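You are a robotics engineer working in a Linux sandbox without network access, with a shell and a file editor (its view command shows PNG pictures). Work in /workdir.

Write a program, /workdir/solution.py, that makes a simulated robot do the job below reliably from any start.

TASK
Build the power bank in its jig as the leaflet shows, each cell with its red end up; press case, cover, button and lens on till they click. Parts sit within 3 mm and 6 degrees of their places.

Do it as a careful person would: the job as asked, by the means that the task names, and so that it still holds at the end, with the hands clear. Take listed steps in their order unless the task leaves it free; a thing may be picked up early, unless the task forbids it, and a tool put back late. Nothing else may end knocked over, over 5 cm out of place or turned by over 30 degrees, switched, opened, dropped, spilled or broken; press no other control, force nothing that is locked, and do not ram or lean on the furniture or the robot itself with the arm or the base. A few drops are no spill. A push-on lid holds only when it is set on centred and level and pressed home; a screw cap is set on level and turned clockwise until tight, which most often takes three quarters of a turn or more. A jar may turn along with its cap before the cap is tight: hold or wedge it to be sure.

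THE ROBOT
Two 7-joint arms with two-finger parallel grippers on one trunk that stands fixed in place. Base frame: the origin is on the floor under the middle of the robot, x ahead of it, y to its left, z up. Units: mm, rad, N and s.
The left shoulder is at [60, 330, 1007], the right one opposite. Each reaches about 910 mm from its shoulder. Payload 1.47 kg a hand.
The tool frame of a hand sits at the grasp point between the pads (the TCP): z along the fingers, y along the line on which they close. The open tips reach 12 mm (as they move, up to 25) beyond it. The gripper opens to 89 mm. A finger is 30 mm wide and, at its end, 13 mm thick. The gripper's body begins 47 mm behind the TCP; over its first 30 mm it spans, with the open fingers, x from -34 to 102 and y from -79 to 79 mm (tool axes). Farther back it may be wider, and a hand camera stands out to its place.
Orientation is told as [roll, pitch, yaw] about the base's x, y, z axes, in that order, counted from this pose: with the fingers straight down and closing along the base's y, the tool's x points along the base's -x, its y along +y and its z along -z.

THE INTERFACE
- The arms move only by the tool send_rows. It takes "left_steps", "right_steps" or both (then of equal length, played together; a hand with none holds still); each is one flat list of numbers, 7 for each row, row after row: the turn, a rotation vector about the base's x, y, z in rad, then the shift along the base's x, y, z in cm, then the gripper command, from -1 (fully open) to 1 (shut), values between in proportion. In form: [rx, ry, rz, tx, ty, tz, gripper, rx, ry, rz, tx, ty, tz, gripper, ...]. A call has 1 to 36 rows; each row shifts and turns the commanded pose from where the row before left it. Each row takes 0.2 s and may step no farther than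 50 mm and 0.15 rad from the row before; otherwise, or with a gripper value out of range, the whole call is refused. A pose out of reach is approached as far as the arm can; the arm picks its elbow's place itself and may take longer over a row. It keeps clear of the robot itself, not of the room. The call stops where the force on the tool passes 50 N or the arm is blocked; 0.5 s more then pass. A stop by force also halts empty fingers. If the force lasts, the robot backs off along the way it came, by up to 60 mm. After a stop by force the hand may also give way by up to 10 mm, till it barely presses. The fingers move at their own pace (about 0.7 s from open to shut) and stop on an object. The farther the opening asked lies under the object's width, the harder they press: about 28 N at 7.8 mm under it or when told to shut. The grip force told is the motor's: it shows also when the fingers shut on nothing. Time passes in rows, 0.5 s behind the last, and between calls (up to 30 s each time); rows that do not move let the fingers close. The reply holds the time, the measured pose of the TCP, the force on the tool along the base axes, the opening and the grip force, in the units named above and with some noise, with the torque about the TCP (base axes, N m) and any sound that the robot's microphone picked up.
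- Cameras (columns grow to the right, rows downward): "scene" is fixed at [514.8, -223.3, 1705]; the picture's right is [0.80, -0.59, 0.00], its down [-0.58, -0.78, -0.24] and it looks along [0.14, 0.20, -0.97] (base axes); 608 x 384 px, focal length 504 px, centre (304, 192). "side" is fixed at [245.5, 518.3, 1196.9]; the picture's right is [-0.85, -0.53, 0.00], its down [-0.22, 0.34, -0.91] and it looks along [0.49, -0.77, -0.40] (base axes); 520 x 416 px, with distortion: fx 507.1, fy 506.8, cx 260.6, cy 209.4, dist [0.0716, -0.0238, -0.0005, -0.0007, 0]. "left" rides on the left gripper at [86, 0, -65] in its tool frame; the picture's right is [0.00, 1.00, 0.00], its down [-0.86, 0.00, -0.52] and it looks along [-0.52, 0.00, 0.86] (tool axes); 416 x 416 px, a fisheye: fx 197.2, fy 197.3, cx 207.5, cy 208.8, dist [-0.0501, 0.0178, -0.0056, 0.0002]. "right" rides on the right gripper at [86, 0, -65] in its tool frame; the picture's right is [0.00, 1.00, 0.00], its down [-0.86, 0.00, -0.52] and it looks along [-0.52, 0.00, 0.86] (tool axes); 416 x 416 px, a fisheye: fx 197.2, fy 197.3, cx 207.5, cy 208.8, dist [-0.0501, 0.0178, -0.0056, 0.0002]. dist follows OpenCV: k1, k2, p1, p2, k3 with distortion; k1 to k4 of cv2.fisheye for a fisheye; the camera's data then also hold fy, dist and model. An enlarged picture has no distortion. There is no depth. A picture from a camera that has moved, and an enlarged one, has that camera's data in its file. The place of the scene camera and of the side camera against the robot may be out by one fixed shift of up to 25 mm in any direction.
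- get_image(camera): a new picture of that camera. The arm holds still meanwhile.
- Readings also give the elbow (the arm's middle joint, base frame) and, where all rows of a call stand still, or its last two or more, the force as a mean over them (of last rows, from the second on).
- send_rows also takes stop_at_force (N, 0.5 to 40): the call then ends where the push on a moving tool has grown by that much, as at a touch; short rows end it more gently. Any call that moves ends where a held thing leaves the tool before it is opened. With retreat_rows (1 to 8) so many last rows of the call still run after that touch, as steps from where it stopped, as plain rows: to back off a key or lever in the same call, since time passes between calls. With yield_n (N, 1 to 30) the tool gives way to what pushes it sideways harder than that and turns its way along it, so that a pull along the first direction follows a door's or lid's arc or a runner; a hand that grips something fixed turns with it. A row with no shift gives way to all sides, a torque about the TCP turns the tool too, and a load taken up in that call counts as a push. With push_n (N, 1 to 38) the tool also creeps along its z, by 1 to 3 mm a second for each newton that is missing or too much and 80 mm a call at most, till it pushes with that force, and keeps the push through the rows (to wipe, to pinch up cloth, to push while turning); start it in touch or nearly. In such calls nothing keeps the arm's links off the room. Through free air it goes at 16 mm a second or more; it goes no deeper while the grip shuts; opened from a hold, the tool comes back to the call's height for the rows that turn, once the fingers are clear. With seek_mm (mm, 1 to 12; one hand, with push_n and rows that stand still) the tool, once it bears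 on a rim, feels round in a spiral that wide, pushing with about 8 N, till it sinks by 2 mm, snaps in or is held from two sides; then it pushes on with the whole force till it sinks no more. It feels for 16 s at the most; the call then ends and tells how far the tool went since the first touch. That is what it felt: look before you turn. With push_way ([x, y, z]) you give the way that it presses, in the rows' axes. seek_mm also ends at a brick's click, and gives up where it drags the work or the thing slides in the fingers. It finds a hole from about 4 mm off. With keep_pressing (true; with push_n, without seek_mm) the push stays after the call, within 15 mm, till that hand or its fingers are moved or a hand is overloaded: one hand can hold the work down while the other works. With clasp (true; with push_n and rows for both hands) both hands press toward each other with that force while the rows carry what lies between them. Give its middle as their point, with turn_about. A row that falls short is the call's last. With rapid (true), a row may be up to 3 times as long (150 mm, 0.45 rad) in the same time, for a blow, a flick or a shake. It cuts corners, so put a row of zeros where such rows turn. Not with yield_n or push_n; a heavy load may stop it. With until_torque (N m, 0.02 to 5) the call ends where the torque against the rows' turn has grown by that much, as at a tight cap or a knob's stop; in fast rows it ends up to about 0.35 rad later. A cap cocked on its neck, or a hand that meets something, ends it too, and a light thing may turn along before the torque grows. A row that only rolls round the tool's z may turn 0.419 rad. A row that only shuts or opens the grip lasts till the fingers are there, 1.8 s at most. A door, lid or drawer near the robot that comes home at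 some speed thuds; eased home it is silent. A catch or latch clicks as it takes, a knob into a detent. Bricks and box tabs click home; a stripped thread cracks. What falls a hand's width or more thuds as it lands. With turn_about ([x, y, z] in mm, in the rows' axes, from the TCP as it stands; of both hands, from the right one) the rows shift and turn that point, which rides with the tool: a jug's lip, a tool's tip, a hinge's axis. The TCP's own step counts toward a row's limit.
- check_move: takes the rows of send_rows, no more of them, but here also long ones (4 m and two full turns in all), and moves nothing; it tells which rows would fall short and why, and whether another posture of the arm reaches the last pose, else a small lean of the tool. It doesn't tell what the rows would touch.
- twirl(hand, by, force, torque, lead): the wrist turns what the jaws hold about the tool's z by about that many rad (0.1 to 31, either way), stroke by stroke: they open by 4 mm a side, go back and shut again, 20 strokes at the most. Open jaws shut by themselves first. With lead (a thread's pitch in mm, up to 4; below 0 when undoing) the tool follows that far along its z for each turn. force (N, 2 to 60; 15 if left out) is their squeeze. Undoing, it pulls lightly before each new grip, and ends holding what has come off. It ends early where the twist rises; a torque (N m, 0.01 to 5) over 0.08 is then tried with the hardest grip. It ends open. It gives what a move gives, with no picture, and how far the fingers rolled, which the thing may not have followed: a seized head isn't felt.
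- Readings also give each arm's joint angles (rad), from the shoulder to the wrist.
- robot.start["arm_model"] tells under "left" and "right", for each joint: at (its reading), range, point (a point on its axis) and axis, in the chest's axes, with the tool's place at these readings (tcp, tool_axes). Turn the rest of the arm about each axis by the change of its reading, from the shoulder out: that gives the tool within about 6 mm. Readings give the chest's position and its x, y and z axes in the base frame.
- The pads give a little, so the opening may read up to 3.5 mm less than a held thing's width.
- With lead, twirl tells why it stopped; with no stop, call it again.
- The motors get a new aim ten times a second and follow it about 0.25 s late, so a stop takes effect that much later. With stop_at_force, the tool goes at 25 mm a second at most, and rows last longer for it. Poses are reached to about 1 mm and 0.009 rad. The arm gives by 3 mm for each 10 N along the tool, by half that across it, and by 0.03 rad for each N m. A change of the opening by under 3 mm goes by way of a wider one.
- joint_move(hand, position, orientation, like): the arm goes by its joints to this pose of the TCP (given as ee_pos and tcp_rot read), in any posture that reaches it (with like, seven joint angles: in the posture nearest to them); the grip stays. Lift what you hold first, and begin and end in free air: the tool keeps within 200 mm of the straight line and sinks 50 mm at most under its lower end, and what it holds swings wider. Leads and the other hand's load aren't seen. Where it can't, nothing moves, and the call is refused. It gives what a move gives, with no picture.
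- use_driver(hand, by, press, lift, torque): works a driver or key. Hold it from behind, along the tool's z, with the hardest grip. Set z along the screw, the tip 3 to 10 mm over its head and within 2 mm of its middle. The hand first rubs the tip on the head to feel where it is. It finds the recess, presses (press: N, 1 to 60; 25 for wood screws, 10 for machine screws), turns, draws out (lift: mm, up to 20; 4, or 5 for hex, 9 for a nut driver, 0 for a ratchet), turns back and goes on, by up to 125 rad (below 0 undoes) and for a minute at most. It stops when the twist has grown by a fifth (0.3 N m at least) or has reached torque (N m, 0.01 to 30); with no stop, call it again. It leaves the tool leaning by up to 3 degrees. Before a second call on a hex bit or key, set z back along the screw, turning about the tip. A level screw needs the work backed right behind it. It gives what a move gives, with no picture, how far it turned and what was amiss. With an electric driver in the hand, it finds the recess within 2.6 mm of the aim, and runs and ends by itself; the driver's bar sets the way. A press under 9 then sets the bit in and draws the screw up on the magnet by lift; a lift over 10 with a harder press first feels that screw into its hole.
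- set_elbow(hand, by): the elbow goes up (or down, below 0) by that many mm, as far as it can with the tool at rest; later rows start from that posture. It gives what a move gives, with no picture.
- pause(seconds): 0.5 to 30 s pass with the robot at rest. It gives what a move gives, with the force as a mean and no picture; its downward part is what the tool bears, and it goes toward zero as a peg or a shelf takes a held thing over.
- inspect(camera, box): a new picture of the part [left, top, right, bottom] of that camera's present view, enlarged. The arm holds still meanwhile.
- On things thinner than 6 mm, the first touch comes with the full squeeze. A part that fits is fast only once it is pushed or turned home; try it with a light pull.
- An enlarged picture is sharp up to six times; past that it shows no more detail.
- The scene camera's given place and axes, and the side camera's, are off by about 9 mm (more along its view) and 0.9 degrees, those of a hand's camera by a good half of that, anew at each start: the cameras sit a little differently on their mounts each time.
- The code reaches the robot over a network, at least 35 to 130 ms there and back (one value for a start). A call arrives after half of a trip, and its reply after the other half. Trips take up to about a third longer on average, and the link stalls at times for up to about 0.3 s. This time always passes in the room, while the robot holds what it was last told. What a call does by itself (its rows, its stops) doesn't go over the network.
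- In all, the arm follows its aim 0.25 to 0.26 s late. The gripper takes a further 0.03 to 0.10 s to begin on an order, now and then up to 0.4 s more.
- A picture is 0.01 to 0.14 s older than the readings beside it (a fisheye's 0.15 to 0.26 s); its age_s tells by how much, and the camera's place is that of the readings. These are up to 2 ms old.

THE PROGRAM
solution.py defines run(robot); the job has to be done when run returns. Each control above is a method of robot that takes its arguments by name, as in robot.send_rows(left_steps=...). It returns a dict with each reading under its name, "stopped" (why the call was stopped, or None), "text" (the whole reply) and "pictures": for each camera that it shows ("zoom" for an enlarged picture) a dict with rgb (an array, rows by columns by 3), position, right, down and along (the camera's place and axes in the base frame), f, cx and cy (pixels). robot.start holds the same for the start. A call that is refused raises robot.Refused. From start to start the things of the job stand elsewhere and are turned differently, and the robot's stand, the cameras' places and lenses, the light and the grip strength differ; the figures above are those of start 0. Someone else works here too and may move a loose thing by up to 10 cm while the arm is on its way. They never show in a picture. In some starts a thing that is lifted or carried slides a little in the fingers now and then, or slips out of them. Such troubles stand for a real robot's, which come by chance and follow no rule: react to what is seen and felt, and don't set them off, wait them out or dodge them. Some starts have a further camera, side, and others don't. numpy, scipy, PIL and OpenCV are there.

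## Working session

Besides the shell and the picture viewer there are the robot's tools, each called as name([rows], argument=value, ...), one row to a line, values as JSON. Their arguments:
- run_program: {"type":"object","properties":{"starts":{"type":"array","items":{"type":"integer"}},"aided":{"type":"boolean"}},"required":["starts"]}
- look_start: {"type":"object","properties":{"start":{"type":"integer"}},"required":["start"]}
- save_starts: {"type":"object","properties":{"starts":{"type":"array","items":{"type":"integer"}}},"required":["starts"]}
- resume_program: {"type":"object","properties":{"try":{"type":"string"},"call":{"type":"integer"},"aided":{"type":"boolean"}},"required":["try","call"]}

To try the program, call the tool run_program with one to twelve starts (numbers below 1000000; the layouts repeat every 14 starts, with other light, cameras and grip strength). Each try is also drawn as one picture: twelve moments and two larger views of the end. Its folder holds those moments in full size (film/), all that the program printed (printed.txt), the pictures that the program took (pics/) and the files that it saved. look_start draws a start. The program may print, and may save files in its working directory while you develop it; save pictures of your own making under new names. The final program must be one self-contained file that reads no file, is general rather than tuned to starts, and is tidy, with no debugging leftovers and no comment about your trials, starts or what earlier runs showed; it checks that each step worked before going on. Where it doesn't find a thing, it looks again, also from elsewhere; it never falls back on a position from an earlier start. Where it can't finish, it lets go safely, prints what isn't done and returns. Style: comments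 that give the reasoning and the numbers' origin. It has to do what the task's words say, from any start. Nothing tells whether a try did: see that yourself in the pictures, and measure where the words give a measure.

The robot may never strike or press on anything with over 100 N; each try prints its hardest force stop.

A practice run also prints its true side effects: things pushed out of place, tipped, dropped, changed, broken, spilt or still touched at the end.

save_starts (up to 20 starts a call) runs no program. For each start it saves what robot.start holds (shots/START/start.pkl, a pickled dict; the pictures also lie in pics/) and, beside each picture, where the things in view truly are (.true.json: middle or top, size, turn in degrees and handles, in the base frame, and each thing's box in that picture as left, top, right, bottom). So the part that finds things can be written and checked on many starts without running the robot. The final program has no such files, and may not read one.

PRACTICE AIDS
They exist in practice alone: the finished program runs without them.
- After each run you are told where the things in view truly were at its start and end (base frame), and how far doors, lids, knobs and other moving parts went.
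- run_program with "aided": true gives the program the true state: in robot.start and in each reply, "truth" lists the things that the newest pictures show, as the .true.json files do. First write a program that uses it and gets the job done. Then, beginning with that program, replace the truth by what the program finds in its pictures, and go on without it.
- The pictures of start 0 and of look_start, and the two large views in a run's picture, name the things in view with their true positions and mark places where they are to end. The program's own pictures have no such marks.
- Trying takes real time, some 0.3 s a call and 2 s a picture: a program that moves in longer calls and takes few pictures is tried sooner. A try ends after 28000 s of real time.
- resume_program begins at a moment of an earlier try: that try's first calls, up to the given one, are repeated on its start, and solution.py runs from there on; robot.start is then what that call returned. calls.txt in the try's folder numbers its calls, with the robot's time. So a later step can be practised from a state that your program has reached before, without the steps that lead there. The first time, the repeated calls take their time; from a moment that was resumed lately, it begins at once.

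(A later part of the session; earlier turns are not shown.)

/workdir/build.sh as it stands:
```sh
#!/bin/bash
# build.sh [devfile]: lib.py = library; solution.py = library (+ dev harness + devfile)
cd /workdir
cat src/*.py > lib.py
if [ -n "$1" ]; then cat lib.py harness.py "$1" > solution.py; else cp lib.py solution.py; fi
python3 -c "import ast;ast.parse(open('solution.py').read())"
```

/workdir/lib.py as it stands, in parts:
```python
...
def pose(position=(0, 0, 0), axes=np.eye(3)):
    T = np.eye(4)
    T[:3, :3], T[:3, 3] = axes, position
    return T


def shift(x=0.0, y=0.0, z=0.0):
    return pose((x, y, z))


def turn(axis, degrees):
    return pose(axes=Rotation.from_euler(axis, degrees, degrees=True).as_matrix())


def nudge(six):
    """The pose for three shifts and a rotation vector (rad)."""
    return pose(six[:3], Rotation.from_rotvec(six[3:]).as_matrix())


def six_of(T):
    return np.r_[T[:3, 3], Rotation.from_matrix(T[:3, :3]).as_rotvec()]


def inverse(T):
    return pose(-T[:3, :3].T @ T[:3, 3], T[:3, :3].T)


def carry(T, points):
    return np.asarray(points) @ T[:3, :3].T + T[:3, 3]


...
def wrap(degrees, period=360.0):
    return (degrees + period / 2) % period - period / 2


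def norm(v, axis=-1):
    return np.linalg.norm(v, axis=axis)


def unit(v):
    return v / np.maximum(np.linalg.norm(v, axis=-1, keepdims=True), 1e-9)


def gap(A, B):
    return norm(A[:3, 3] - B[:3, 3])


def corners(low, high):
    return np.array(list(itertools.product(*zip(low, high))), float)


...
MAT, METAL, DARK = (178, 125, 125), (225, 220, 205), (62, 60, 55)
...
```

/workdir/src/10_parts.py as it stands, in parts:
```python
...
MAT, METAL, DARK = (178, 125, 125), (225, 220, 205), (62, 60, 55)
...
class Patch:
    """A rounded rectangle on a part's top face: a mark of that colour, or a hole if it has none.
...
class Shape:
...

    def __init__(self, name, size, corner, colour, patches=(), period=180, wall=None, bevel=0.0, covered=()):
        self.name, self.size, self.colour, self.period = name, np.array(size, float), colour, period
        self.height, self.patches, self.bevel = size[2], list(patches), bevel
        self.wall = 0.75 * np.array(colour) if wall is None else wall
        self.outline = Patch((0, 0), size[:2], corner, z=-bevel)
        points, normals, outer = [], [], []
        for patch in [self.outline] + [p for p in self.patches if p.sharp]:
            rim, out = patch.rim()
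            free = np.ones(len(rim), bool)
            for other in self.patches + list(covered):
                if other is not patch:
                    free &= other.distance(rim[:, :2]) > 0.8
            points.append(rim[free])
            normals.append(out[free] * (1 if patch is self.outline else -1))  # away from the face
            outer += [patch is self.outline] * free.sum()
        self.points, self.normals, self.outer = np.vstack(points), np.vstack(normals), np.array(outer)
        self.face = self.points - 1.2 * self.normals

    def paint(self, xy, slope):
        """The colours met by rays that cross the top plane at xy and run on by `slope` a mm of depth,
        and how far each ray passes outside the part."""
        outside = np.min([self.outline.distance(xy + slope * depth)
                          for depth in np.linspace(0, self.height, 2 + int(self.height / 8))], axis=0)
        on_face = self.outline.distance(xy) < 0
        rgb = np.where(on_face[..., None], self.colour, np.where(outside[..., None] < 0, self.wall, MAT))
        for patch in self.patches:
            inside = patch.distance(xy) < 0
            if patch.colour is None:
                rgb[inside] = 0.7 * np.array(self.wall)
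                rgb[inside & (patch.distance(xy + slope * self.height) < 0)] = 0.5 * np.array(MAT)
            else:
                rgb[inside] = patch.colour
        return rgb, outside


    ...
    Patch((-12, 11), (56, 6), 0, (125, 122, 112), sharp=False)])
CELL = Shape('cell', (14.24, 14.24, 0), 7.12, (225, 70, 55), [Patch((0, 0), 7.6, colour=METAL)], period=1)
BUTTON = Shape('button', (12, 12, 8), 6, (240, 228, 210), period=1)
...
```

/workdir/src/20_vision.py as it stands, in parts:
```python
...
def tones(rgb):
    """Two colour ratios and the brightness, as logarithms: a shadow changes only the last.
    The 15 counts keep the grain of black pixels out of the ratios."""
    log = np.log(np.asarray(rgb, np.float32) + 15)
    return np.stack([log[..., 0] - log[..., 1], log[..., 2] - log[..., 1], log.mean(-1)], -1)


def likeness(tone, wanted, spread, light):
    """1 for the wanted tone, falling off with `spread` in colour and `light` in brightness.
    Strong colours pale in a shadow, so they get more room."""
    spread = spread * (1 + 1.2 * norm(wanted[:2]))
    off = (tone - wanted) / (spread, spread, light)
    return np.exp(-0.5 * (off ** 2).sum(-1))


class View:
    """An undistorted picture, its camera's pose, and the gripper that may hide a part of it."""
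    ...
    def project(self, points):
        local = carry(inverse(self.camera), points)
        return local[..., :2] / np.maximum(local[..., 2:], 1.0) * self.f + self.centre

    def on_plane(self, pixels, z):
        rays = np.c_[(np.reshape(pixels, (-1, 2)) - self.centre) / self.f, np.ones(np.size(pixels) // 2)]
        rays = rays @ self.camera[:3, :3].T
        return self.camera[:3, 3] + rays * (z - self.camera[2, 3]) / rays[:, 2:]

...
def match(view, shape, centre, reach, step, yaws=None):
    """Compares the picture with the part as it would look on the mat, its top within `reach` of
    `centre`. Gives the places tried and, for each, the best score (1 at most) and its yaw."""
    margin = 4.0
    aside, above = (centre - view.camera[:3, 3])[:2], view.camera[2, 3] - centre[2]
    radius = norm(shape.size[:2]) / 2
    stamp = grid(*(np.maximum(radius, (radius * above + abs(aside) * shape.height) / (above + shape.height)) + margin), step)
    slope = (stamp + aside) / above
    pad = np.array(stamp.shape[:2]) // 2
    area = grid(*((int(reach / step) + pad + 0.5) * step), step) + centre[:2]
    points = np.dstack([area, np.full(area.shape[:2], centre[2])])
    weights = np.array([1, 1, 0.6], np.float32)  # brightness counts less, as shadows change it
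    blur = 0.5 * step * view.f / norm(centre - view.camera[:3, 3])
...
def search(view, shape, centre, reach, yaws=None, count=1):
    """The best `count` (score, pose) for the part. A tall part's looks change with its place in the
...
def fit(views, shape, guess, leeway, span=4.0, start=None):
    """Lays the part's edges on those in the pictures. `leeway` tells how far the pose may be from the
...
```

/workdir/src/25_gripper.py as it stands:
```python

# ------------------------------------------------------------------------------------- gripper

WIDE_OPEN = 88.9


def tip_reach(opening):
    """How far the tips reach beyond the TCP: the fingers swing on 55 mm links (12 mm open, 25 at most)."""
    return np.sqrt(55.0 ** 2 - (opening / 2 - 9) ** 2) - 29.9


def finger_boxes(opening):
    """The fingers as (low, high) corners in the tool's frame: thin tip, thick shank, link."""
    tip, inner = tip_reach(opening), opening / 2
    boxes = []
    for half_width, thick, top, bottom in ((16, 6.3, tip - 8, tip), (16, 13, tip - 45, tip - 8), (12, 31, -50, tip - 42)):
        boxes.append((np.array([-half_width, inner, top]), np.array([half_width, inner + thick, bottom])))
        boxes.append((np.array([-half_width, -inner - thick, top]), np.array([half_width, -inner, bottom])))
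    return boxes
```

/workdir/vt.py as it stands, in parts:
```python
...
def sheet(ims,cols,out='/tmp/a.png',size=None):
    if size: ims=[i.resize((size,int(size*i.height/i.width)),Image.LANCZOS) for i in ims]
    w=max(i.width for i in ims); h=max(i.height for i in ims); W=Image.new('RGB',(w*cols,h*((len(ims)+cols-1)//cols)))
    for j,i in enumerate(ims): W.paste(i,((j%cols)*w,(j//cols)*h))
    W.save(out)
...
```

View /tmp/b.png

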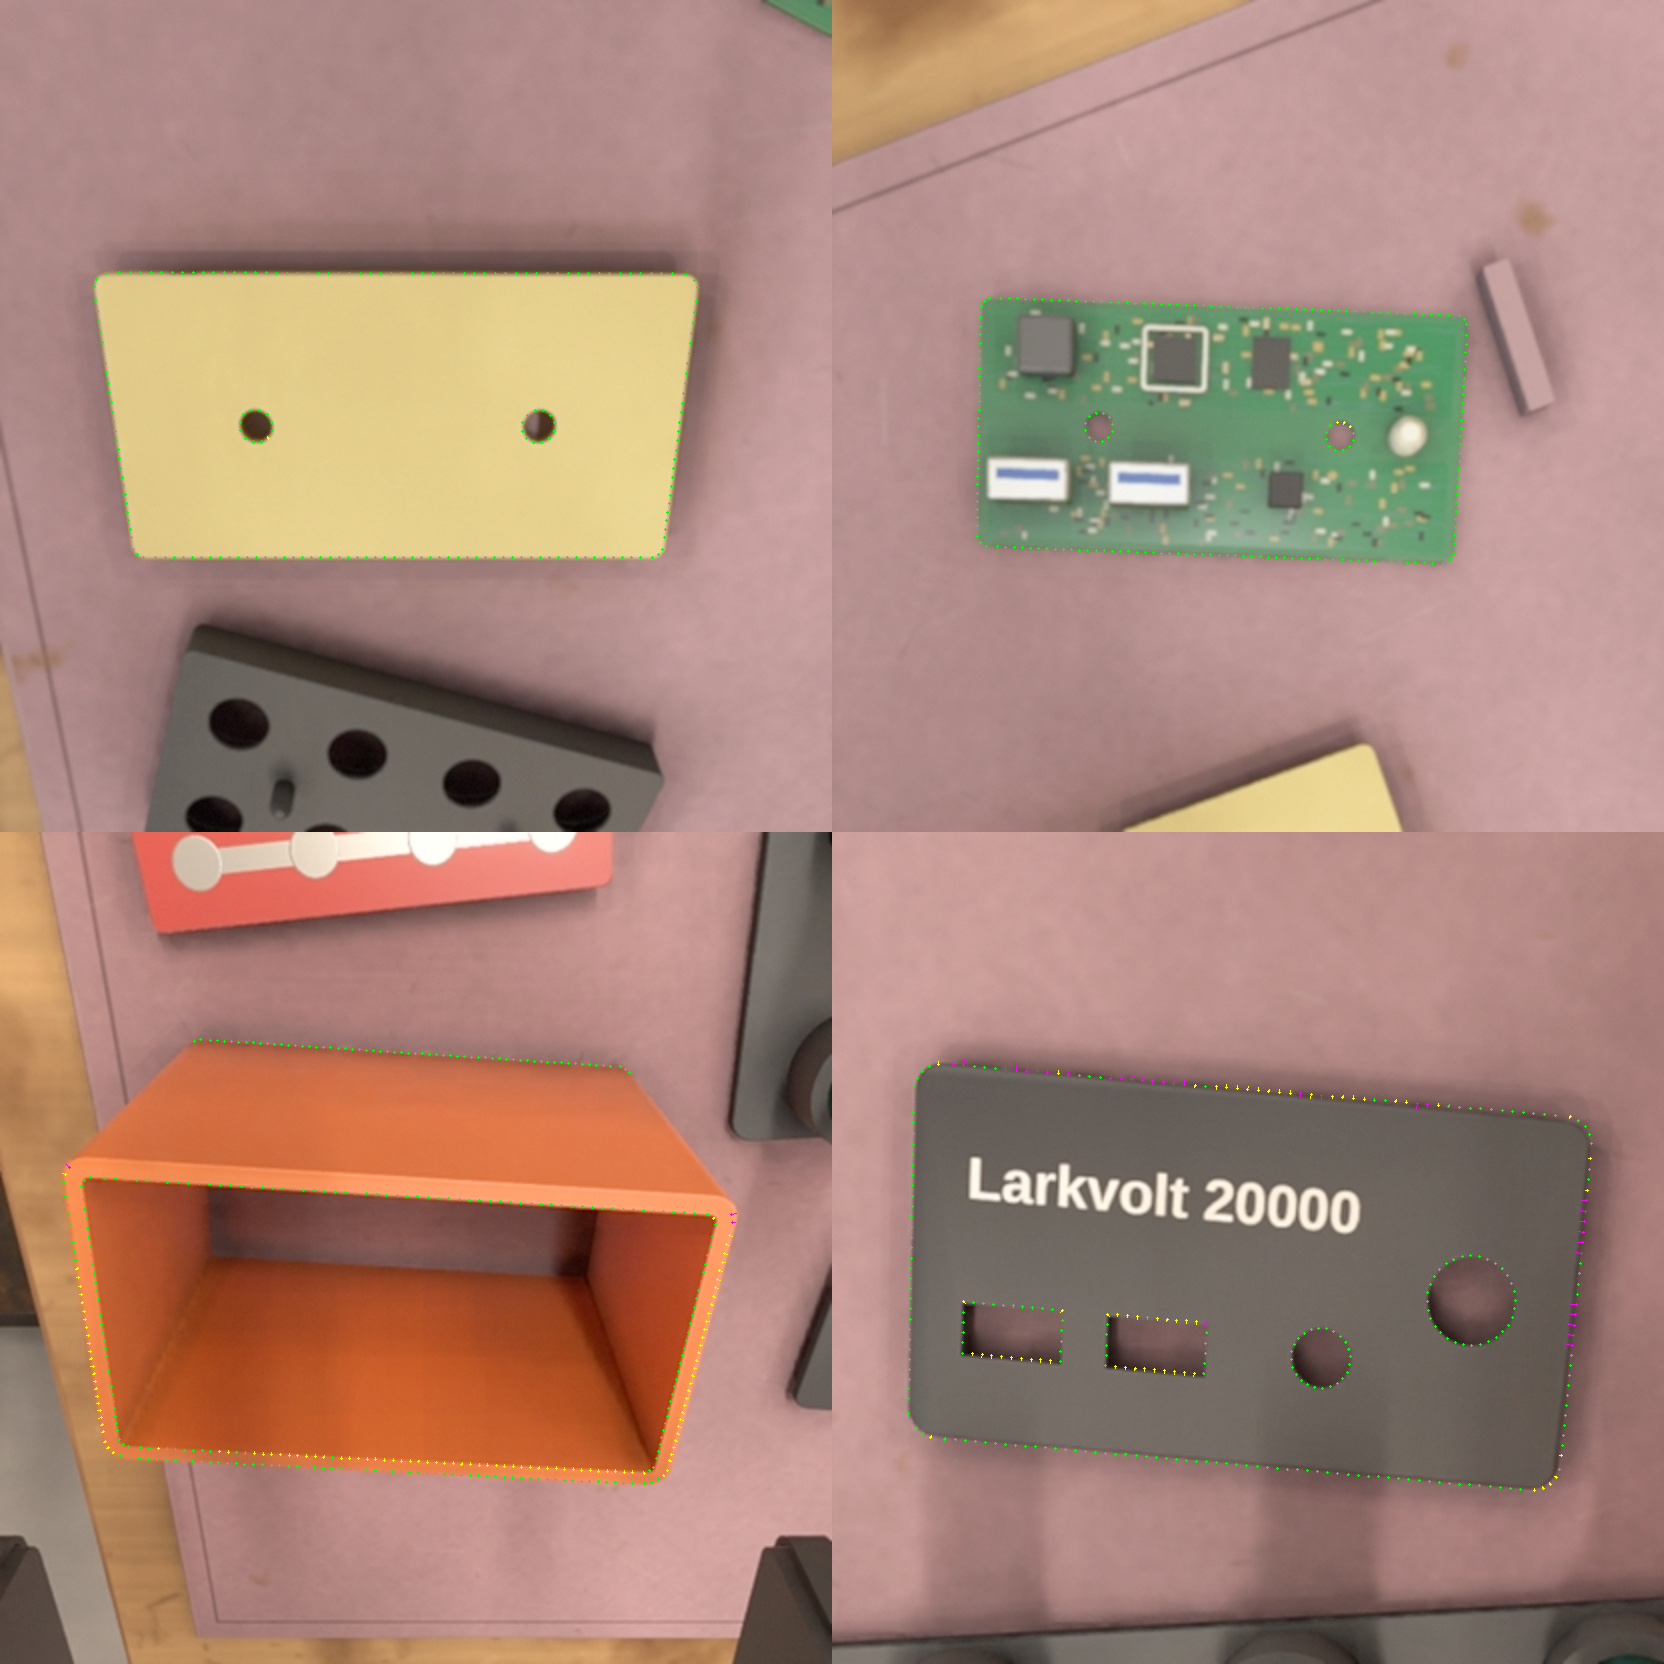

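```bash
cd /workdir; cat > t2.py <<'EOF'
from vt import *
for s in range(14):
    st=pickle.load(open(f'shots/{s}/start.pkl','rb'))
    if s==0:
        for h in('left','right'): print(h,[ (j['range']) for j in st['arm_model'][h]['joints']] if 'joints' in st['arm_model'][h] else st['arm_model'][h])
        print([k for k in st])
    p=st['pictures']['scene']; v=View(p)
    t=tones(cv2.blur(v.rgb,(3,3))); l=likeness(t,tones(MAT),0.07,0.7)>0.4
    l=ndimage.binary_opening(l,iterations=1); l=ndimage.binary_closing(l,iterations=4); lab,n=ndimage.label(l); k=np.bincount(lab.ravel())[1:].argmax()+1
    ij=np.argwhere(lab==k); P=v.on_plane(ij[:,::-1],737)
    print(s,np.round(p['position']),len(ij),np.percentile(P[:,:2],[1,99],axis=0).T.round().ravel(),np.median(t[lab==k],axis=0)-tones(MAT),[ (round(st[h+'_joint angles'][6],2), st[h+'_tcp_rot'][2], st[h+'_ee_pos'][1]) for h in('left','right')])
EOF
python3 t2.py
```

```text
left {'at': [0.75817, -0.28815, -0.11065, 2.04518, -0.03194, 1.38282, -2.48395], 'range': [[-3.05433, 3.05433], [-2.02458, 2.05949], [-3.05433, 3.05433], [-0.05236, 3.15905], [-3.05433, 3.05433], [-1.65806, 3.10669], [-3.05433, 3.05433]], 'point': [[60.0, 330.0, 0.0], [60.0, 330.0, 0.0], [-0.5, 387.3, 280.9], [39.9, 357.1, 295.7], [319.0, 144.4, 307.9], [319.0, 144.4, 307.9], [379.2, 97.9, 210.9]], 'axis': [[0.0, 0.0, -1.0], [0.6876, 0.7261, 0.0], [0.2063, -0.1954, -0.9588], [0.6065, 0.7945, -0.0314], [-0.7773, 0.6008, 0.1868], [0.6115, 0.7912, 0.0], [0.0, 0.0, 1.0]], 'slides': [False, False, False, False, False, False, False], 'tcp': [379.2, 97.9, 61.1], 'tool_axes': [[-1.0, 0.0004, 0.0], [0.0004, 1.0, 0.0], [0.0, 0.0, -1.0]]}
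right {'at': [1.33675, -0.68766, -0.73566, 2.0916, -0.44192, 1.59244, -2.42479], 'range': [[-3.05433, 3.05433], [-2.02458, 2.05949], [-3.05433, 3.05433], [-0.05236, 3.15905], [-3.05433, 3.05433], [-1.65806, 3.10669], [-3.05433, 3.05433]], 'point': [[60.0, -330.0, 0.0], [60.0, -330.0, 0.0], [16.9, -510.9, 226.4], [58.1, -489.8, 251.1], [337.0, -291.3, 329.3], [337.0, -291.3, 329.3], [394.7, -241.5, 232.4]], 'axis': [[0.0, 0.0, 1.0], [-0.9727, 0.2319, 0.0], [-0.1472, -0.6174, 0.7728], [-0.6008, 0.6764, 0.4259], [0.7548, 0.6556, 0.0236], [-0.6557, 0.755, -0.0018], [0.0026, -0.0001, -1.0]], 'slides': [False, False, False, False, False, False, False], 'tcp': [395.1, -241.5, 82.6], 'tool_axes': [[-1.0, 0.0016, -0.0026], [0.0016, 1.0, -0.0001], [0.0026, -0.0001, -1.0]]}
['stopped', 'text', 'time', 'left_ee_pos', 'left_tcp_rot', 'left_force', 'left_ft_torque', 'left_opening', 'left_finger_force', 'left_joint angles', 'left_elbow', 'right_ee_pos', 'right_tcp_rot', 'right_force', 'right_ft_torque', 'right_opening', 'right_finger_force', 'right_joint angles', 'right_elbow', 'chest position', 'chest axes', 'pictures', 'arm_model']
0 [ 515. -223. 1705.] 31078 [ 495.  865. -337.  150.] [-0.02 -0.02  0.03] [(-2.48, 0.0, 97.9), (-2.42, -0.002, -241.7)]
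1 [ 503. -242. 1693.] 33992 [ 497.  873. -349.  146.] [-0.04  0.08 -0.08] [(-2.63, 0.0, 107.1), (-2.43, -0.002, -185.7)]
2 [ 460.  -75. 1720.] 14736 [ 518.  889. -366.  121.] [ 0.03  0.01 -0.2 ] [(-2.63, 0.0, 137.8), (-2.41, -0.002, -201.9)]
3 [ 466. -149. 1720.] 19668 [ 500.  877. -382.  114.] [-0.05  0.04 -0.02] [(-2.66, 0.0, 155.3), (-2.43, 0.0, -187.3)]
4 [ 266. -237. 2002.] 17083 [ 549.  935. -373.  132.] [-0.05  0.09 -0.14] [(-2.64, -0.002, 138.2), (-2.42, -0.002, -250.1)]
5 [ 521.  -12. 1702.] 12710 [ 532.  908. -367.  124.] [-0.07  0.09 -0.18] [(-2.7, 0.0, 188.0), (-2.56, 0.0, -271.4)]
6 [ 497. -208. 1732.] 26752 [ 524.  897. -368.  120.] [-0.09  0.06 -0.01] [(-2.42, 0.0, 154.9), (-2.42, 0.0, -236.0)]
7 [ 458. -121. 1711.] 21132 [ 485.  857. -363.  130.] [-0.02  0.01  0.02] [(-2.63, 0.0, 136.2), (-2.35, -0.002, -256.2)]
8 [ 445. -199. 1701.] 15572 [ 493.  873. -358.  143.] [-0.08  0.08 -0.08] [(-2.42, 0.0, 132.1), (-2.73, -0.002, -305.2)]
9 [ 474. -147. 1694.] 20820 [ 535.  915. -380.  118.] [-0.04  0.06 -0.07] [(-2.68, 0.0, 177.9), (-2.43, -0.002, -175.0)]
10 [ 381.  178. 2001.] 18080 [ 540.  921. -400.  100.] [-0.05  0.01 -0.2 ] [(-2.68, 0.0, 169.7), (-2.43, 0.0, -235.4)]
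11 [ 456.  -63. 1706.] 15350 [ 507.  886. -360.  130.] [-0.03  0.06 -0.17] [(-2.63, 0.0, 110.2), (-2.53, 0.0, -258.8)]
12 [ 515. -282. 1703.] 15821 [ 497.  877. -366.  -15.] [-0.07  0.08 -0.1 ] [(-2.42, 0.0, 110.1), (-2.42, -0.002, -243.6)]
13 [ 535. -174. 1719.] 25944 [ 496.  871. -378.  115.] [-0.06  0.04  0.05] [(-2.45, 0.0, 212.7), (-2.77, 0.0, -308.6)]
```

```bash
cd /workdir; python3 - <<'EOF'
s=open('src/10_parts.py').read()
s=s.replace("wall=None, bevel=0.0, covered=()):","wall=None, ground=MAT, bevel=0.0, covered=()):")
s=s.replace("self.height, self.patches, self.bevel = size[2], list(patches), bevel","self.height, self.patches, self.ground = size[2], list(patches), ground")
s=s.replace("self.wall, MAT))","self.wall, self.ground))")
s=s.replace("[Patch((0, 0), 7.6, colour=METAL)], period=1)","[Patch((0, 0), 7.6, colour=METAL)], period=1,\n             ground=(25, 130, 110))")
open('src/10_parts.py','w').write(s)
s=open('src/20_vision.py').read()
s=s.replace("    margin = 4.0\n","    margin = 2.0 if shape is CELL else 4.0\n")
open('src/20_vision.py','w').write(s)
EOF
cat >> src/25_gripper.py <<'EOF'

def hand_boxes(opening):
    """The fingers, and behind them the knuckles, the body with the wrist, its cable box and the camera."""
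    return finger_boxes(opening) + [(np.array(low, float), np.array(high, float)) for low, high in (
        ((-9, -79, -85), (9, 79, -42)), ((-36, -50, -130), (36, 50, -47)), ((-48, -48, -250), (48, 48, -130)),
        ((-58, -18, -125), (-30, 18, -80)), ((30, -18, -105), (108, 18, -60)))]


def tool_pose(position, heading, lean=(0, 0, 0)):
    """Fingers down, the camera toward `heading`, then leaned by a level rotation vector (rad)."""
    return shift(*position) @ nudge(np.r_[0, 0, 0, lean]) @ turn('z', heading) @ turn('x', 180)


def lean_toward(azimuth, degrees):
    """The lean that swings the fingers' tips out toward that azimuth."""
    return np.radians(degrees) * np.array([np.sin(np.radians(azimuth)), -np.cos(np.radians(azimuth)), 0])

EOF
cat > src/30_arm.py <<'EOF'

# ----------------------------------------------------------------------------------------- arm

class Arm:
    """One arm with its gripper and camera."""

    LONGEST = 641.0   # shoulder to wrist; the arm model gives 649 with the elbow straight
    TWIST = 138.0     # the last joint turns 175 degrees either way, and the elbow's swing takes up to 35

    def __init__(self, robot, side):
        self.robot, self.side = robot, side
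        self.sign = 1 if side == 'left' else -1
        self.shoulder = np.array(robot.start['chest position']) + (60, 330 * self.sign, 0)
        self.offset = np.zeros(3)        # brings this arm's readings into line with the other's
        self.correction = np.zeros(6)    # how the camera really sits on its mount
        self.gains = np.ones(3, np.float32)
        self.read(robot.start)
        self.aim, self.grip = self.tool, WIDE_OPEN
        picture = robot.start['pictures'][side]
        self.mount = inverse(self.tool) @ View(picture).told
        self.lens = np.array([[picture['f'], 0, picture['cx']], [0, picture['fy'], picture['cy']], [0, 0, 1]])
        self.distortion, self.frame = np.array(picture['dist'], float), np.array(picture['rgb'].shape[1::-1])

    def read(self, reply):
        self.reply = reply
        axes = Rotation.from_euler('xyz', reply[self.side + '_tcp_rot']).as_matrix() @ np.diag([-1.0, 1, -1])
        self.tool = pose(reply[self.side + '_ee_pos'] + self.offset, axes)
        self.opening, self.force = reply[self.side + '_opening'], np.array(reply[self.side + '_force'])

    def azimuth(self, position):
        out = position[:2] - self.shoulder[:2]
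        return np.degrees(np.arctan2(out[1], out[0]))

    def bearing(self, T, twist=0.0):
        """Heading and lean of a tool pose. The last joint is in its middle when the camera points away
        from the shoulder, so headings are counted on from there and never cross the joint's stop."""
        lean = unit(np.cross((0, 0, -1), T[:3, 2])) * np.arccos(np.clip(-T[2, 2], -1, 1))
        camera_side = Rotation.from_rotvec(-lean).apply(T[:3, 0])
        middle = self.azimuth(T[:3, 3]) + twist
        return middle + wrap(np.degrees(np.arctan2(camera_side[1], camera_side[0])) - middle), lean

    def heading(self):
        return self.bearing(self.aim, self.sign * np.degrees(self.reply[self.side + '_joint angles'][6]))[0]

    def stretch(self, T):
        """The wrist's centre lies 247 mm behind the TCP and 76 mm to the shoulder's side (arm model)."""
        back = self.shoulder - T[:3, 3] + 247 * T[:3, 2]
        return norm(back - 76 * unit(back - (back @ T[:3, 2]) * T[:3, 2]))

    def reaches(self, T):
        return self.stretch(T) <= self.LONGEST and abs(self.bearing(T)[0] - self.azimuth(T[:3, 3])) <= self.TWIST

    def within_reach(self, T):
        """The same pose, drawn toward the shoulder as far as need be."""
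        for _ in range(3):
            T = shift(*(unit(self.shoulder[:2] - T[:2, 3]) * max(0.0, self.stretch(T) - self.LONGEST - 1))) @ T
        return T

    def move(self, *targets, pace=40.0, opening=None, rest=1, **options):
        """Goes straight through the poses at `pace` mm a row, then stands for `rest` rows.
        Returns whether it went all the way."""
        self.grip = self.grip if opening is None else opening
        poses, heading, lean = [self.aim], self.heading(), self.bearing(self.aim)[1]
        for target in targets:
            start = poses[-1][:3, 3]
            new_heading, new_lean = self.bearing(target)
            swing = np.radians(abs(new_heading - heading)) + norm(new_lean - lean)
            count = int(np.ceil(max(norm(target[:3, 3] - start) / pace, swing / 0.14, 1e-6)))
            for t in np.arange(1, count + 1) / count:
                poses.append(self.within_reach(tool_pose(
                    start + t * (target[:3, 3] - start), heading + t * (new_heading - heading), lean + t * (new_lean - lean))))
            heading, lean = new_heading, new_lean
        poses += [poses[-1]] * rest
        command = float(np.clip(1 - 2 * self.grip / WIDE_OPEN, -1, 1))
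        for first in range(0, len(poses) - 1, 36):
            stretch = poses[first:first + 37]
            rows = []
            for a, b in zip(stretch, stretch[1:]):
                rows += [*Rotation.from_matrix(b[:3, :3] @ a[:3, :3].T).as_rotvec(), *(b - a)[:3, 3] / 10, command]
            self.read(self.robot.send_rows(**{self.side + '_steps': [float(v) for v in rows]}, **options))
            self.aim = stretch[-1]
            if self.reply['stopped'] or 'push_n' in options:
                self.aim = self.tool
                return not self.reply['stopped']
        # The rows are steps from the commanded pose, which no reading shows. The tool settles within
        # about a millimetre of it, so the estimate leans toward the readings a little at a time.
        miss = six_of(inverse(self.aim) @ self.tool)
        lost = norm(miss[:3]) > 4 or norm(miss[3:]) > 0.04
        self.aim = self.aim @ nudge(miss * (1.0 if lost else 0.3 if targets else 0.0))
        return not lost

    def set_opening(self, opening):
        self.move(opening=opening)

    def pause(self, seconds=0.5):
        self.read(self.robot.pause(seconds=seconds))

    def picture(self, points):
        """An enlarged picture that takes in the points."""
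        self.pause()  # the picture is up to 0.26 s older than the readings, so the arm must have settled
        local = carry(inverse(self.tool @ self.mount @ nudge(self.correction)), points)
        pixels = cv2.fisheye.distortPoints((local[:, :2] / np.maximum(local[:, 2:], 10))[None], self.lens, self.distortion)[0]
        low = np.clip(pixels.min(0), 40, self.frame - 70)
        high = np.clip(pixels.max(0), low + 30, self.frame - 40)
        picture = self.robot.inspect(camera=self.side, box=[float(v) for v in (*low, *high)])['pictures']['zoom']
        view = View(picture, self.tool, self.opening)
        view.told = shift(*self.offset) @ view.told
        view.camera, view.gains = view.told @ nudge(self.correction), self.gains
        return view

EOF
cat > src/40_bench.py <<'EOF'

# --------------------------------------------------------------------------------------- bench

class Failure(Exception):
    """A step can't be done."""


class Thing:
    """A part and where it was last seen."""

    def __init__(self, shape, T):
        self.shape, self.pose = shape, T

    @property
    def place(self):
        return self.pose[:3, 3]


CELL_TOP = 68.6     # a cell's red end over the mat, in its holder
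RESTING = (6, 6, 0.3, 0.2, 0.2, 10)
FREE = (6, 6, 6, 15, 10, 10)


def around(centre, half, height=0.0):
    return np.asarray(centre) + corners((-half, -half, -height), (half, half, 0))


class Bench:
    """Finds the parts and keeps track of them."""

    def __init__(self, robot):
        self.robot = robot
        self.right, self.left = self.arms = Arm(robot, 'right'), Arm(robot, 'left')
        self.mat = 740.0     # a usual bench height, only till the cameras have measured it
        self.things = []
        self.active = None

    # -- getting about

    def use(self, arm):
        """Only one arm is over the bench at a time."""
        if self.active not in (None, arm):
            self.park(self.active)
        self.active = arm

    def park(self, arm):
        place = np.r_[arm.shoulder[:2] + (340, 90 * arm.sign), self.mat + 230]
        self.travel(arm, tool_pose(place, arm.azimuth(place) + np.clip(wrap(arm.heading()), -100, 100)))

    def over(self, arm, T, load=()):
        """The pose raised till the hand and its load pass over everything: nothing on the mat, nor the
        finished power bank, is higher than 100 mm."""
        hand = np.vstack([corners(*box) for box in hand_boxes(arm.grip)] + list(load))
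        return shift(z=max(0.0, self.mat + 112 - carry(T, hand)[:, 2].min())) @ T

    def travel(self, arm, target, load=(), pace=40.0, opening=None):
        up, down = self.over(arm, arm.aim, load), self.over(arm, target, load)
        return arm.move(up, down, target, pace=pace, opening=opening)

    def viewpoint(self, arm, spot, distance, heading=None, lean=None):
        """A pose in reach whose camera is about `distance` from the spot, as upright as can be, and
        turned as little as can be from `heading`."""
        azimuth = arm.azimuth(spot)
        heading = arm.heading() if heading is None else heading
        options = []
        for twist in (wrap(heading - azimuth), *range(-120, 121, 20)):
            for tilt in range(0, 50, 5) if lean is None else (lean,):
                for aside in (55, 80, 30):  # the fingers hide what is nearer to the tool's axis
                    T = tool_pose(spot, azimuth + twist, lean_toward(azimuth, tilt)) @ shift(-aside, 0, 65 - distance)
                    T = self.over(arm, T)
                    cost = abs(tilt) + 0.4 * abs(azimuth + twist - heading) + (5 if aside != 55 else 0)
                    options.append((cost + 20 * max(0.0, arm.stretch(T) - arm.LONGEST + 3), T))
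        return next(T for _, T in sorted(options, key=lambda option: option[0])
                    if abs(arm.bearing(T)[0] - arm.azimuth(T[:3, 3])) <= arm.TWIST)

    def go_and_see(self, arm, points, distance, heading=None, lean=None):
        self.use(arm)
        self.travel(arm, self.viewpoint(arm, np.mean(points, axis=0), distance, heading, lean))
        return arm.picture(points)

    # -- the first look round

    def find_mat(self):
        """The pink mat's middle, from the scene camera; good to some 50 mm."""
        view = View(self.robot.start['pictures']['scene'])
        pink = likeness(tones(cv2.blur(view.rgb, (3, 3))), tones(MAT), 0.08, 0.7) > 0.4
        labels, count = ndimage.label(ndimage.binary_closing(ndimage.binary_opening(pink), iterations=4))
        if not count:
            return np.r_[self.right.shoulder[0] + 600, 0, self.mat]
        pixels = np.argwhere(labels == np.bincount(labels.ravel())[1:].argmax() + 1)[:, ::-1]
        return np.percentile(view.on_plane(pixels, self.mat), [2, 98], axis=0).mean(0)

    def find_cells(self, middle):
        best = []
        for step in ((0, 0), (0, -90), (0, 90), (-80, 0), (80, 0)):
            centre = middle + (*step, CELL_TOP)
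            view = self.go_and_see(self.right, around(centre, 150), 290, self.right.azimuth(centre) + 100)
            found = [T[:3, 3] for score, T in search(view, CELL, centre, 170, count=8) if score > 0.5]
            best = max(best, found, key=len)
            if len(best) == 8:
                break
        if len(best) < 4:
            raise Failure('the cells were not found')
        return np.array(best)

    def calibrate(self, arm, tops):
        """Finds how the camera sits on the hand, from the cells' red ends seen with the hand turned and
        leaned in several ways: only the true mounting makes all the pictures agree."""
        centre = tops.mean(0)
        azimuth, side = arm.azimuth(centre), -arm.sign
        views = [self.go_and_see(arm, np.vstack([around(top, 25) for top in tops]), distance, azimuth + side * twist, lean)
                 for twist, distance, lean in ((110, 170, None), (60, 170, 35), (10, 260, None), (-40, 150, None),
                                               (-85, 190, 35), (-125, 170, None), (-60, 220, 20), (0, 150, 25))]
        tone = np.median([np.median(t[likeness(t, tones(MAT), 0.08, 0.7) > 0.4], axis=0)
                          for t in (tones(view.rgb[::4, ::4]) for view in views)], axis=0) - tones(MAT)
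        arm.gains = np.exp(-np.array([tone[0], 0, tone[1]]) + (tone[0] + tone[1]) / 3).astype(np.float32)
        for reach in (16, 4):
            seen = []
            for view in views:
                view.gains = arm.gains
                for number, top in enumerate(tops):
                    for score, T in search(view, CELL, top, reach):
                        T, quality = fit([view], CELL, T, (3, 3, 2, 0.1, 0.1, 0.1), span=1.5)
                        if score > 0.4 and quality > 0.8:
                            seen.append((view, number, view.project(T[:3, 3]), gap(view.camera, T) / view.f))

            def misses(unknowns):
                for view in views:
                    view.camera = view.told @ nudge(unknowns[:6])
                places = unknowns[6:].reshape(-1, 3)
                # The weak pull toward the first guess only settles what the pictures leave open.
                return np.concatenate([(view.project(places[number]) - pixel) * scale for view, number, pixel, scale in seen]
                                      + [unknowns[:6] * (0.01, 0.01, 0.01, 3, 3, 3), 0.002 * (places - tops).ravel()])

            unknowns = np.r_[arm.correction, tops.ravel()]
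            for robust in (2.0, 0.2):
                unknowns = least_squares(misses, unknowns, x_scale='jac', loss='cauchy', f_scale=robust).x
            miss = np.median(abs(misses(unknowns)[:2 * len(seen)])) if seen else np.inf
            arm.correction, tops = unknowns[:6], unknowns[6:].reshape(-1, 3)
        print(f'{arm.side} camera: {len(seen)} sightings agree to {miss:.2f} mm')
        if len(seen) < 20 or miss > 0.4:
            raise Failure(f'the {arm.side} camera could not be calibrated')
        return tops

EOF
cat > harness.py <<'EOF'

# ======================= DEV HARNESS =======================
import pickle, time, os, traceback
np.set_printoptions(precision=2, suppress=True, linewidth=170)
LOG = []
def show(T):
    e = Rotation.from_matrix(T[:3, :3]).as_euler('xyz', degrees=True); return '%.2f %.2f %.2f|r%.1f p%.1f y%.1f' % (*T[:3, 3], *e)
TAG = ['']
NCALL = [0]
_picture = Arm.picture
def _pic(self, points):
    v = _picture(self, points)
    v.id = len(LOG)
    LOG.append(dict(id=v.id, tag=TAG[0], side=self.side, rgb=v.rgb.astype(np.uint8), told=v.told, camera=v.camera, f=v.f, centre=v.centre, tool=v.tool,
                    opening=v.opening, gains=v.gains, time=self.reply['time'], call=NCALL[0]))
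    with open('views.pkl', 'ab') as f: pickle.dump(LOG[-1], f)
    return v
Arm.picture = _pic
class Spy:
    def __init__(s, r): s.r = r; s.start = r.start; s.Refused = r.Refused
    def __getattr__(s, k):
        f = getattr(s.r, k)
        def g(**kw):
            NCALL[0] += 1
            r = f(**kw)
            if 'sound' in r.get('text', '').lower() or any('sound' in kk for kk in r): print('   [call %d t=%s] SOUND' % (NCALL[0], r.get('time')), {kk: r[kk] for kk in r if 'sound' in kk} or r['text'][-200:])
            return r
        return g
_move = Arm.move
MOVES = []
def _mv(self, *t, **kw):
    ok = _move(self, *t, **kw)
    if t:
        e = self.tool[:3, 3] - t[-1][:3, 3]
        with open('moves.txt', 'a') as f:
            print(NCALL[0], self.reply['time'], self.side, 'to', t[-1][:3, 3], 'err', e, 'rot %.2f' % np.degrees(norm(six_of(inverse(t[-1]) @ self.tool)[3:])), 'w', self.opening, 'F', self.force, 'str %.0f' % self.stretch(t[-1]), 'q', self.reply[self.side + '_joint angles'], kw, self.reply['stopped'], file=f)
        if not ok and not kw.get('stop_at_force'): print('   !! move fell short', self.side, t[-1][:3, 3], e, self.reply['stopped'])
    return ok
Arm.move = _mv
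def truth(robot, name):
    return [t for t in robot.start.get('truth', []) if t['name'] == name]
EOF
cat > d1.py <<'EOF'

def run(robot):
    b = Bench(Spy(robot))
    mid = b.find_mat(); print('mat', mid)
    b.park(b.left)
    TAG[0] = 'cells'; tops = b.find_cells(mid); print(tops.T)
    TAG[0] = 'calR'; t = time.time(); tops = b.calibrate(b.right, tops); print(tops.T, b.right.correction * [1, 1, 1, 1e3, 1e3, 1e3], b.right.gains, time.time() - t, b.right.reply['time'])
    b.mat = np.median(tops[:, 2]) - CELL_TOP
    TAG[0] = 'survey'
    c = np.r_[tops.mean(0)[:2], b.mat]
    b.go_and_see(b.right, around(c, 250), 390, b.right.azimuth(c))
    for d in itertools.product((-90, 90), (-125, 125)): b.right.picture(around(c + (*d, 0), 150))
    places = dict(grey=(593, -289, 759), red=(663, -306, 746), case=(738, -300, 811), cover=(777, -152, 743), jig=(588.5, -120.5, 745), lens=(588, -205, 745), button=(590, -35, 745))
    def many(arm, places):
        for n, p in places.items():
            p = np.array(p, float); TAG[0] = n; az = arm.azimuth(p); s = 1 if arm.heading() > az else -1
            for tw, d, ln in ((120, 170, None), (40, 170, 30), (-40, 170, None), (-120, 170, 30)):
                b.go_and_see(arm, around(p, 72 if n == 'jig' else 20 if n in ('lens', 'button') else 58, 74 if n == 'case' else 10), d, az + s * tw, ln)
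    many(b.right, places)
    TAG[0] = 'calL'; topsL = b.calibrate(b.left, tops); print((topsL - tops).T, b.left.correction * [1, 1, 1, 1e3, 1e3, 1e3], b.left.gains)
    many(b.left, dict(jig=(588.5, -120.5, 745), blue=(573, 61, 746), black=(672, 61, 749), yellow=(743, 60, 746), board=(825, 23, 739)))
    pickle.dump(dict(R=b.right.correction, L=b.left.correction, tops=tops, topsL=topsL), open('cal.pkl', 'wb'))
EOF
./build.sh d1.py
```

```text
(no output)
```

run_program(starts=[0])

```text
start 0: the program ran to its end; ended at 352 s after 220 calls; force stops 0; side effects: none; picture: runs/009_start0/film.png
truly, at the start (base frame, mm): blue contact plate middle [573.0, 61.0, 745.0], turned -84.0 degrees; grey cell spacer middle [593.0, -289.0, 748.0], turned -92.0 degrees; round cell middle [707.0, -58.0, 773.0], turned -87.0 degrees; round cell middle [710.0, -108.0, 773.0], turned -87.0 degrees; round cell middle [712.0, -157.0, 773.0], turned -87.0 degrees; round cell middle [715.0, -207.0, 773.0], turned -87.0 degrees; round cell middle [659.0, -60.0, 773.0], turned -87.0 degrees; round cell middle [662.0, -110.0, 773.0], turned -87.0 degrees; round cell middle [665.0, -160.0, 773.0], turned -87.0 degrees; round cell middle [667.0, -210.0, 773.0], turned -87.0 degrees; black cell spacer middle [672.0, 61.0, 747.0], turned -107.0 degrees; red contact plate middle [663.0, -306.0, 745.0], turned -85.0 degrees; insulating plate middle [743.0, 60.0, 745.0], turned -90.0 degrees; power board middle [825.0, 23.0, 742.0], turned -112.0 degrees; orange case middle [738.0, -300.0, 774.0], turned -94.0 degrees; top cover middle [777.0, -152.0, 740.0], turned -95.0 degrees
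truly, at the end (base frame, mm): blue contact plate middle [573.0, 61.0, 745.0], turned -84.0 degrees; grey cell spacer middle [593.0, -289.0, 748.0], turned -92.0 degrees; round cell middle [707.0, -58.0, 773.0], turned -87.0 degrees; round cell middle [710.0, -108.0, 773.0], turned -87.0 degrees; round cell middle [712.0, -157.0, 773.0], turned -87.0 degrees; round cell middle [715.0, -207.0, 773.0], turned -87.0 degrees; round cell middle [659.0, -60.0, 773.0], turned -87.0 degrees; round cell middle [662.0, -110.0, 773.0], turned -87.0 degrees; round cell middle [665.0, -160.0, 773.0], turned -87.0 degrees; round cell middle [667.0, -210.0, 773.0], turned -87.0 degrees; black cell spacer middle [672.0, 61.0, 747.0], turned -107.0 degrees; red contact plate middle [663.0, -306.0, 745.0], turned -85.0 degrees; insulating plate middle [743.0, 60.0, 745.0], turned -90.0 degrees; power board middle [825.0, 23.0, 742.0], turned -112.0 degrees; orange case middle [738.0, -300.0, 774.0], turned -94.0 degrees; top cover middle [777.0, -152.0, 740.0], turned -95.0 degrees
mat [679.19 -94.26 740.  ]
[[ 658.19  660.19  704.19  707.19  663.19  709.19]
 [ -67.26 -116.26  -65.26 -113.26 -164.26 -162.26]
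 [ 808.6   808.6   808.6   808.6   808.6   808.6 ]]
right camera: 48 sightings agree to 0.06 mm
[[ 659.77  662.12  707.66  710.    664.47  712.33]
 [ -60.31 -110.26  -57.99 -108.   -160.12 -157.86]
 [ 805.48  805.74  805.5   805.64  805.77  805.86]] [ 4.05 -0.73 -6.12  0.19 -5.67  4.25] [0.99 0.99 1.02] 52.10035490989685 57.0
left camera: 47 sightings agree to 0.05 mm
[[-0.49 -0.65 -0.48 -0.66 -0.79 -0.81]
 [-0.24 -0.16 -0.35 -0.26 -0.05 -0.23]
 [-0.77 -0.76 -0.73 -0.72 -0.55 -0.88]] [ 3.27  2.48 -3.01 -5.75 -1.62  5.72] [1.01 0.99 1.  ]
```

```bash
cd /workdir; cat >> vt.py <<'EOF'
def load(run):
    import glob
    d=glob.glob(f'runs/{int(run):03d}_*')[0]; out=[]
    with open(d+'/views.pkl','rb') as f:
        while True:
            try: l=pickle.load(f)
            except EOFError: break
            v=View.__new__(View); v.__dict__.update(l); v.rgb=l['rgb'].astype(np.float32); out.append(v)
    return out
def img(v,gamma=0.8,text=True):
    im=Image.fromarray((255*(v.rgb/255)**gamma).astype(np.uint8))
    if text: ImageDraw.Draw(im).text((3,3),f'{v.id} {v.tag} {v.side[0]} c{v.call}',fill=(0,255,255))
    return im
EOF
cat > sv.py <<'EOF'
# sv.py run cols ids/tags... : sheet of views -> /tmp/a.png
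from vt import *
V=load(sys.argv[1]); sel=[]
for a in sys.argv[3:]:
    if a.lstrip('-').isdigit(): sel.append(V[int(a)])
    elif ':' in a: i,j=a.split(':'); sel+=V[int(i) if i else None:int(j) if j else None]
    else: sel+=[v for v in V if v.tag.startswith(a)]
sheet([img(v) for v in sel],int(sys.argv[2]))
EOF
python3 sv.py 9 4 0 1 5 6 9 survey 12 11 10; grep -c . runs/009_start0/moves.txt; awk '{print}' runs/009_start0/moves.txt | sed -e 's/F \[.*str/str/' | cut -c1-150 | head -24
```

```text
72
1 3.8 left to [400. 420. 970.] err [ 0.2  0.2 -1.4] rot 0.28 w 88.7 str 347 q [0.166, -0.435, -0.38, 2.428, -0.173, 1.122, -1.595] {'pace': 40.0, 'ope
2 6.8 right to [ 689.03 -148.47 1033.58] err [-0.83  1.07  0.12] rot 0.28 w 88.9 str 618 q [0.771, 0.792, -0.983, 0.986, 0.661, 1.548, -2.105] {'pace'
5 10.4 right to [ 700.9  -234.79 1033.6 ] err [ 0.9  -0.21 -0.2 ] rot 0.24 w 88.9 str 634 q [0.524, 0.86, -0.927, 0.796, 0.656, 1.7, -2.07] {'pace': 4
8 14.3 right to [ 678.15  -66.   1031.84] err [-0.25  1.1  -1.84] rot 0.08 w 88.9 str 610 q [0.93, 0.777, -0.988, 1.066, 0.688, 1.414, -2.124] {'pace'
11 17.8 right to [ 629.64 -140.06 1033.6 ] err [ 0.06  0.16 -0.4 ] rot 0.20 w 88.9 str 592 q [0.984, 0.674, -1.073, 1.225, 0.578, 1.553, -2.143] {'pac
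14 21.3 right to [ 730.06 -161.24 1028.41] err [-0.56 -0.76 -0.11] rot 0.19 w 88.9 str 604 q [0.806, 0.784, -1.021, 1.122, 0.749, 1.304, -2.15] {'pace
17 25.0 right to [ 718.33 -157.47  913.6 ] err [-0.53 -1.13  0.4 ] rot 0.17 w 88.9 str 624 q [0.658, 1.007, -0.906, 0.923, 0.733, 1.478, -2.274] {'pac
20 29.5 right to [ 621.   -186.78  891.75] err [1.7  0.18 0.75] rot 0.29 w 88.9 str 378 q [1.342, 0.468, -1.082, 2.166, 1.346, 0.353, -2.15] {'pace': 
23 34.4 right to [ 635.6  -141.45 1003.6 ] err [ 1.2  -0.15  1.  ] rot 0.21 w 88.9 str 583 q [1.051, 0.806, -1.25, 1.264, 0.756, 1.559, -0.588] {'pace
26 38.5 right to [632.33 -95.08 893.6 ] err [ 1.37 -0.12 -1.2 ] rot 0.27 w 88.9 str 559 q [1.164, 1.021, -1.283, 1.4, 0.974, 1.422, 0.253] {'pace': 40
29 42.8 right to [594.33 -87.63 908.24] err [ 0.47 -0.87 -0.34] rot 0.16 w 88.9 str 388 q [1.766, 0.976, -1.491, 2.126, 1.56, 0.74, 0.63] {'pace': 40.
32 47.3 right to [698.81 -61.88 913.6 ] err [0.39 0.18 0.2 ] rot 0.14 w 88.9 str 636 q [0.78, 1.199, -1.255, 0.726, 1.093, 1.651, 1.943] {'pace': 40.0
35 51.9 right to [593.61 -95.45 944.85] err [-0.41 -1.15 -1.55] rot 0.14 w 88.9 str 451 q [1.649, 0.874, -1.538, 1.93, 1.114, 1.021, 0.454] {'pace': 4
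38 56.0 right to [ 602.61 -142.74  869.77] err [-0.21  0.74 -0.87] rot 0.28 w 88.9 str 404 q [1.524, 0.752, -1.288, 2.093, 1.26, 0.677, -0.831] {'pace
41 67.2 right to [ 634.19 -127.39 1062.09] err [ 0.41 -1.81 -0.39] rot 0.29 w 88.9 str 613 q [0.955, 0.799, -1.243, 1.035, 0.759, 1.73, -0.349] {'pace
52 77.0 right to [ 624.07 -334.38  861.24] err [-0.27  0.48  0.26] rot 0.26 w 88.9 str 498 q [0.778, 0.649, -0.955, 1.761, 0.6, 1.059, -2.562] {'pace'
55 82.1 right to [ 506.99 -331.07  882.06] err [-0.59 -0.13  0.44] rot 0.23 w 88.9 str 263 q [1.972, 0.403, -1.864, 2.601, 1.26, 0.342, -1.733] {'pace
58 87.5 right to [ 548.28 -256.98  861.24] err [-0.18 -0.02 -0.34] rot 0.40 w 88.9 str 430 q [1.363, 0.843, -1.438, 2.03, 0.93, 1.182, 0.134] {'pace':
61 92.6 right to [ 560.75 -243.71  885.59] err [ 0.85  0.21 -0.09] rot 0.18 w 88.9 str 324 q [1.724, 1.0, -1.611, 2.361, 1.546, 0.812, 1.222] {'pace':
64 96.1 right to [ 688.58 -257.31  861.24] err [ 0.12 -0.29 -1.24] rot 0.27 w 88.9 str 566 q [0.855, 1.131, -1.3, 1.349, 1.073, 1.433, 1.662] {'pace':
67 101.2 right to [ 572.68 -274.21  882.06] err [-1.08 -0.29  0.54] rot 0.14 w 88.9 str 331 q [1.63, 0.768, -1.52, 2.349, 1.436, 0.609, -0.199] {'pace
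70 106.6 right to [ 622.31 -343.    861.24] err [0.19 0.1  0.06] rot 0.27 w 88.9 str 497 q [0.883, 0.791, -1.154, 1.747, 0.789, 1.154, -1.251] {'pace'
73 111.7 right to [ 636.23 -354.73  885.59] err [ 0.07  0.83 -0.19] rot 0.26 w 88.9 str 392 q [0.871, 0.367, -0.892, 2.175, 0.944, 0.319, -2.896] {'pa
76 115.2 right to [ 754.13 -325.29  879.  ] err [ 0.07  1.09 -0.2 ] rot 0.29 w 88.9 str 630 q [0.34, 1.056, -0.778, 0.867, 0.668, 1.412, -2.367] {'pac
```

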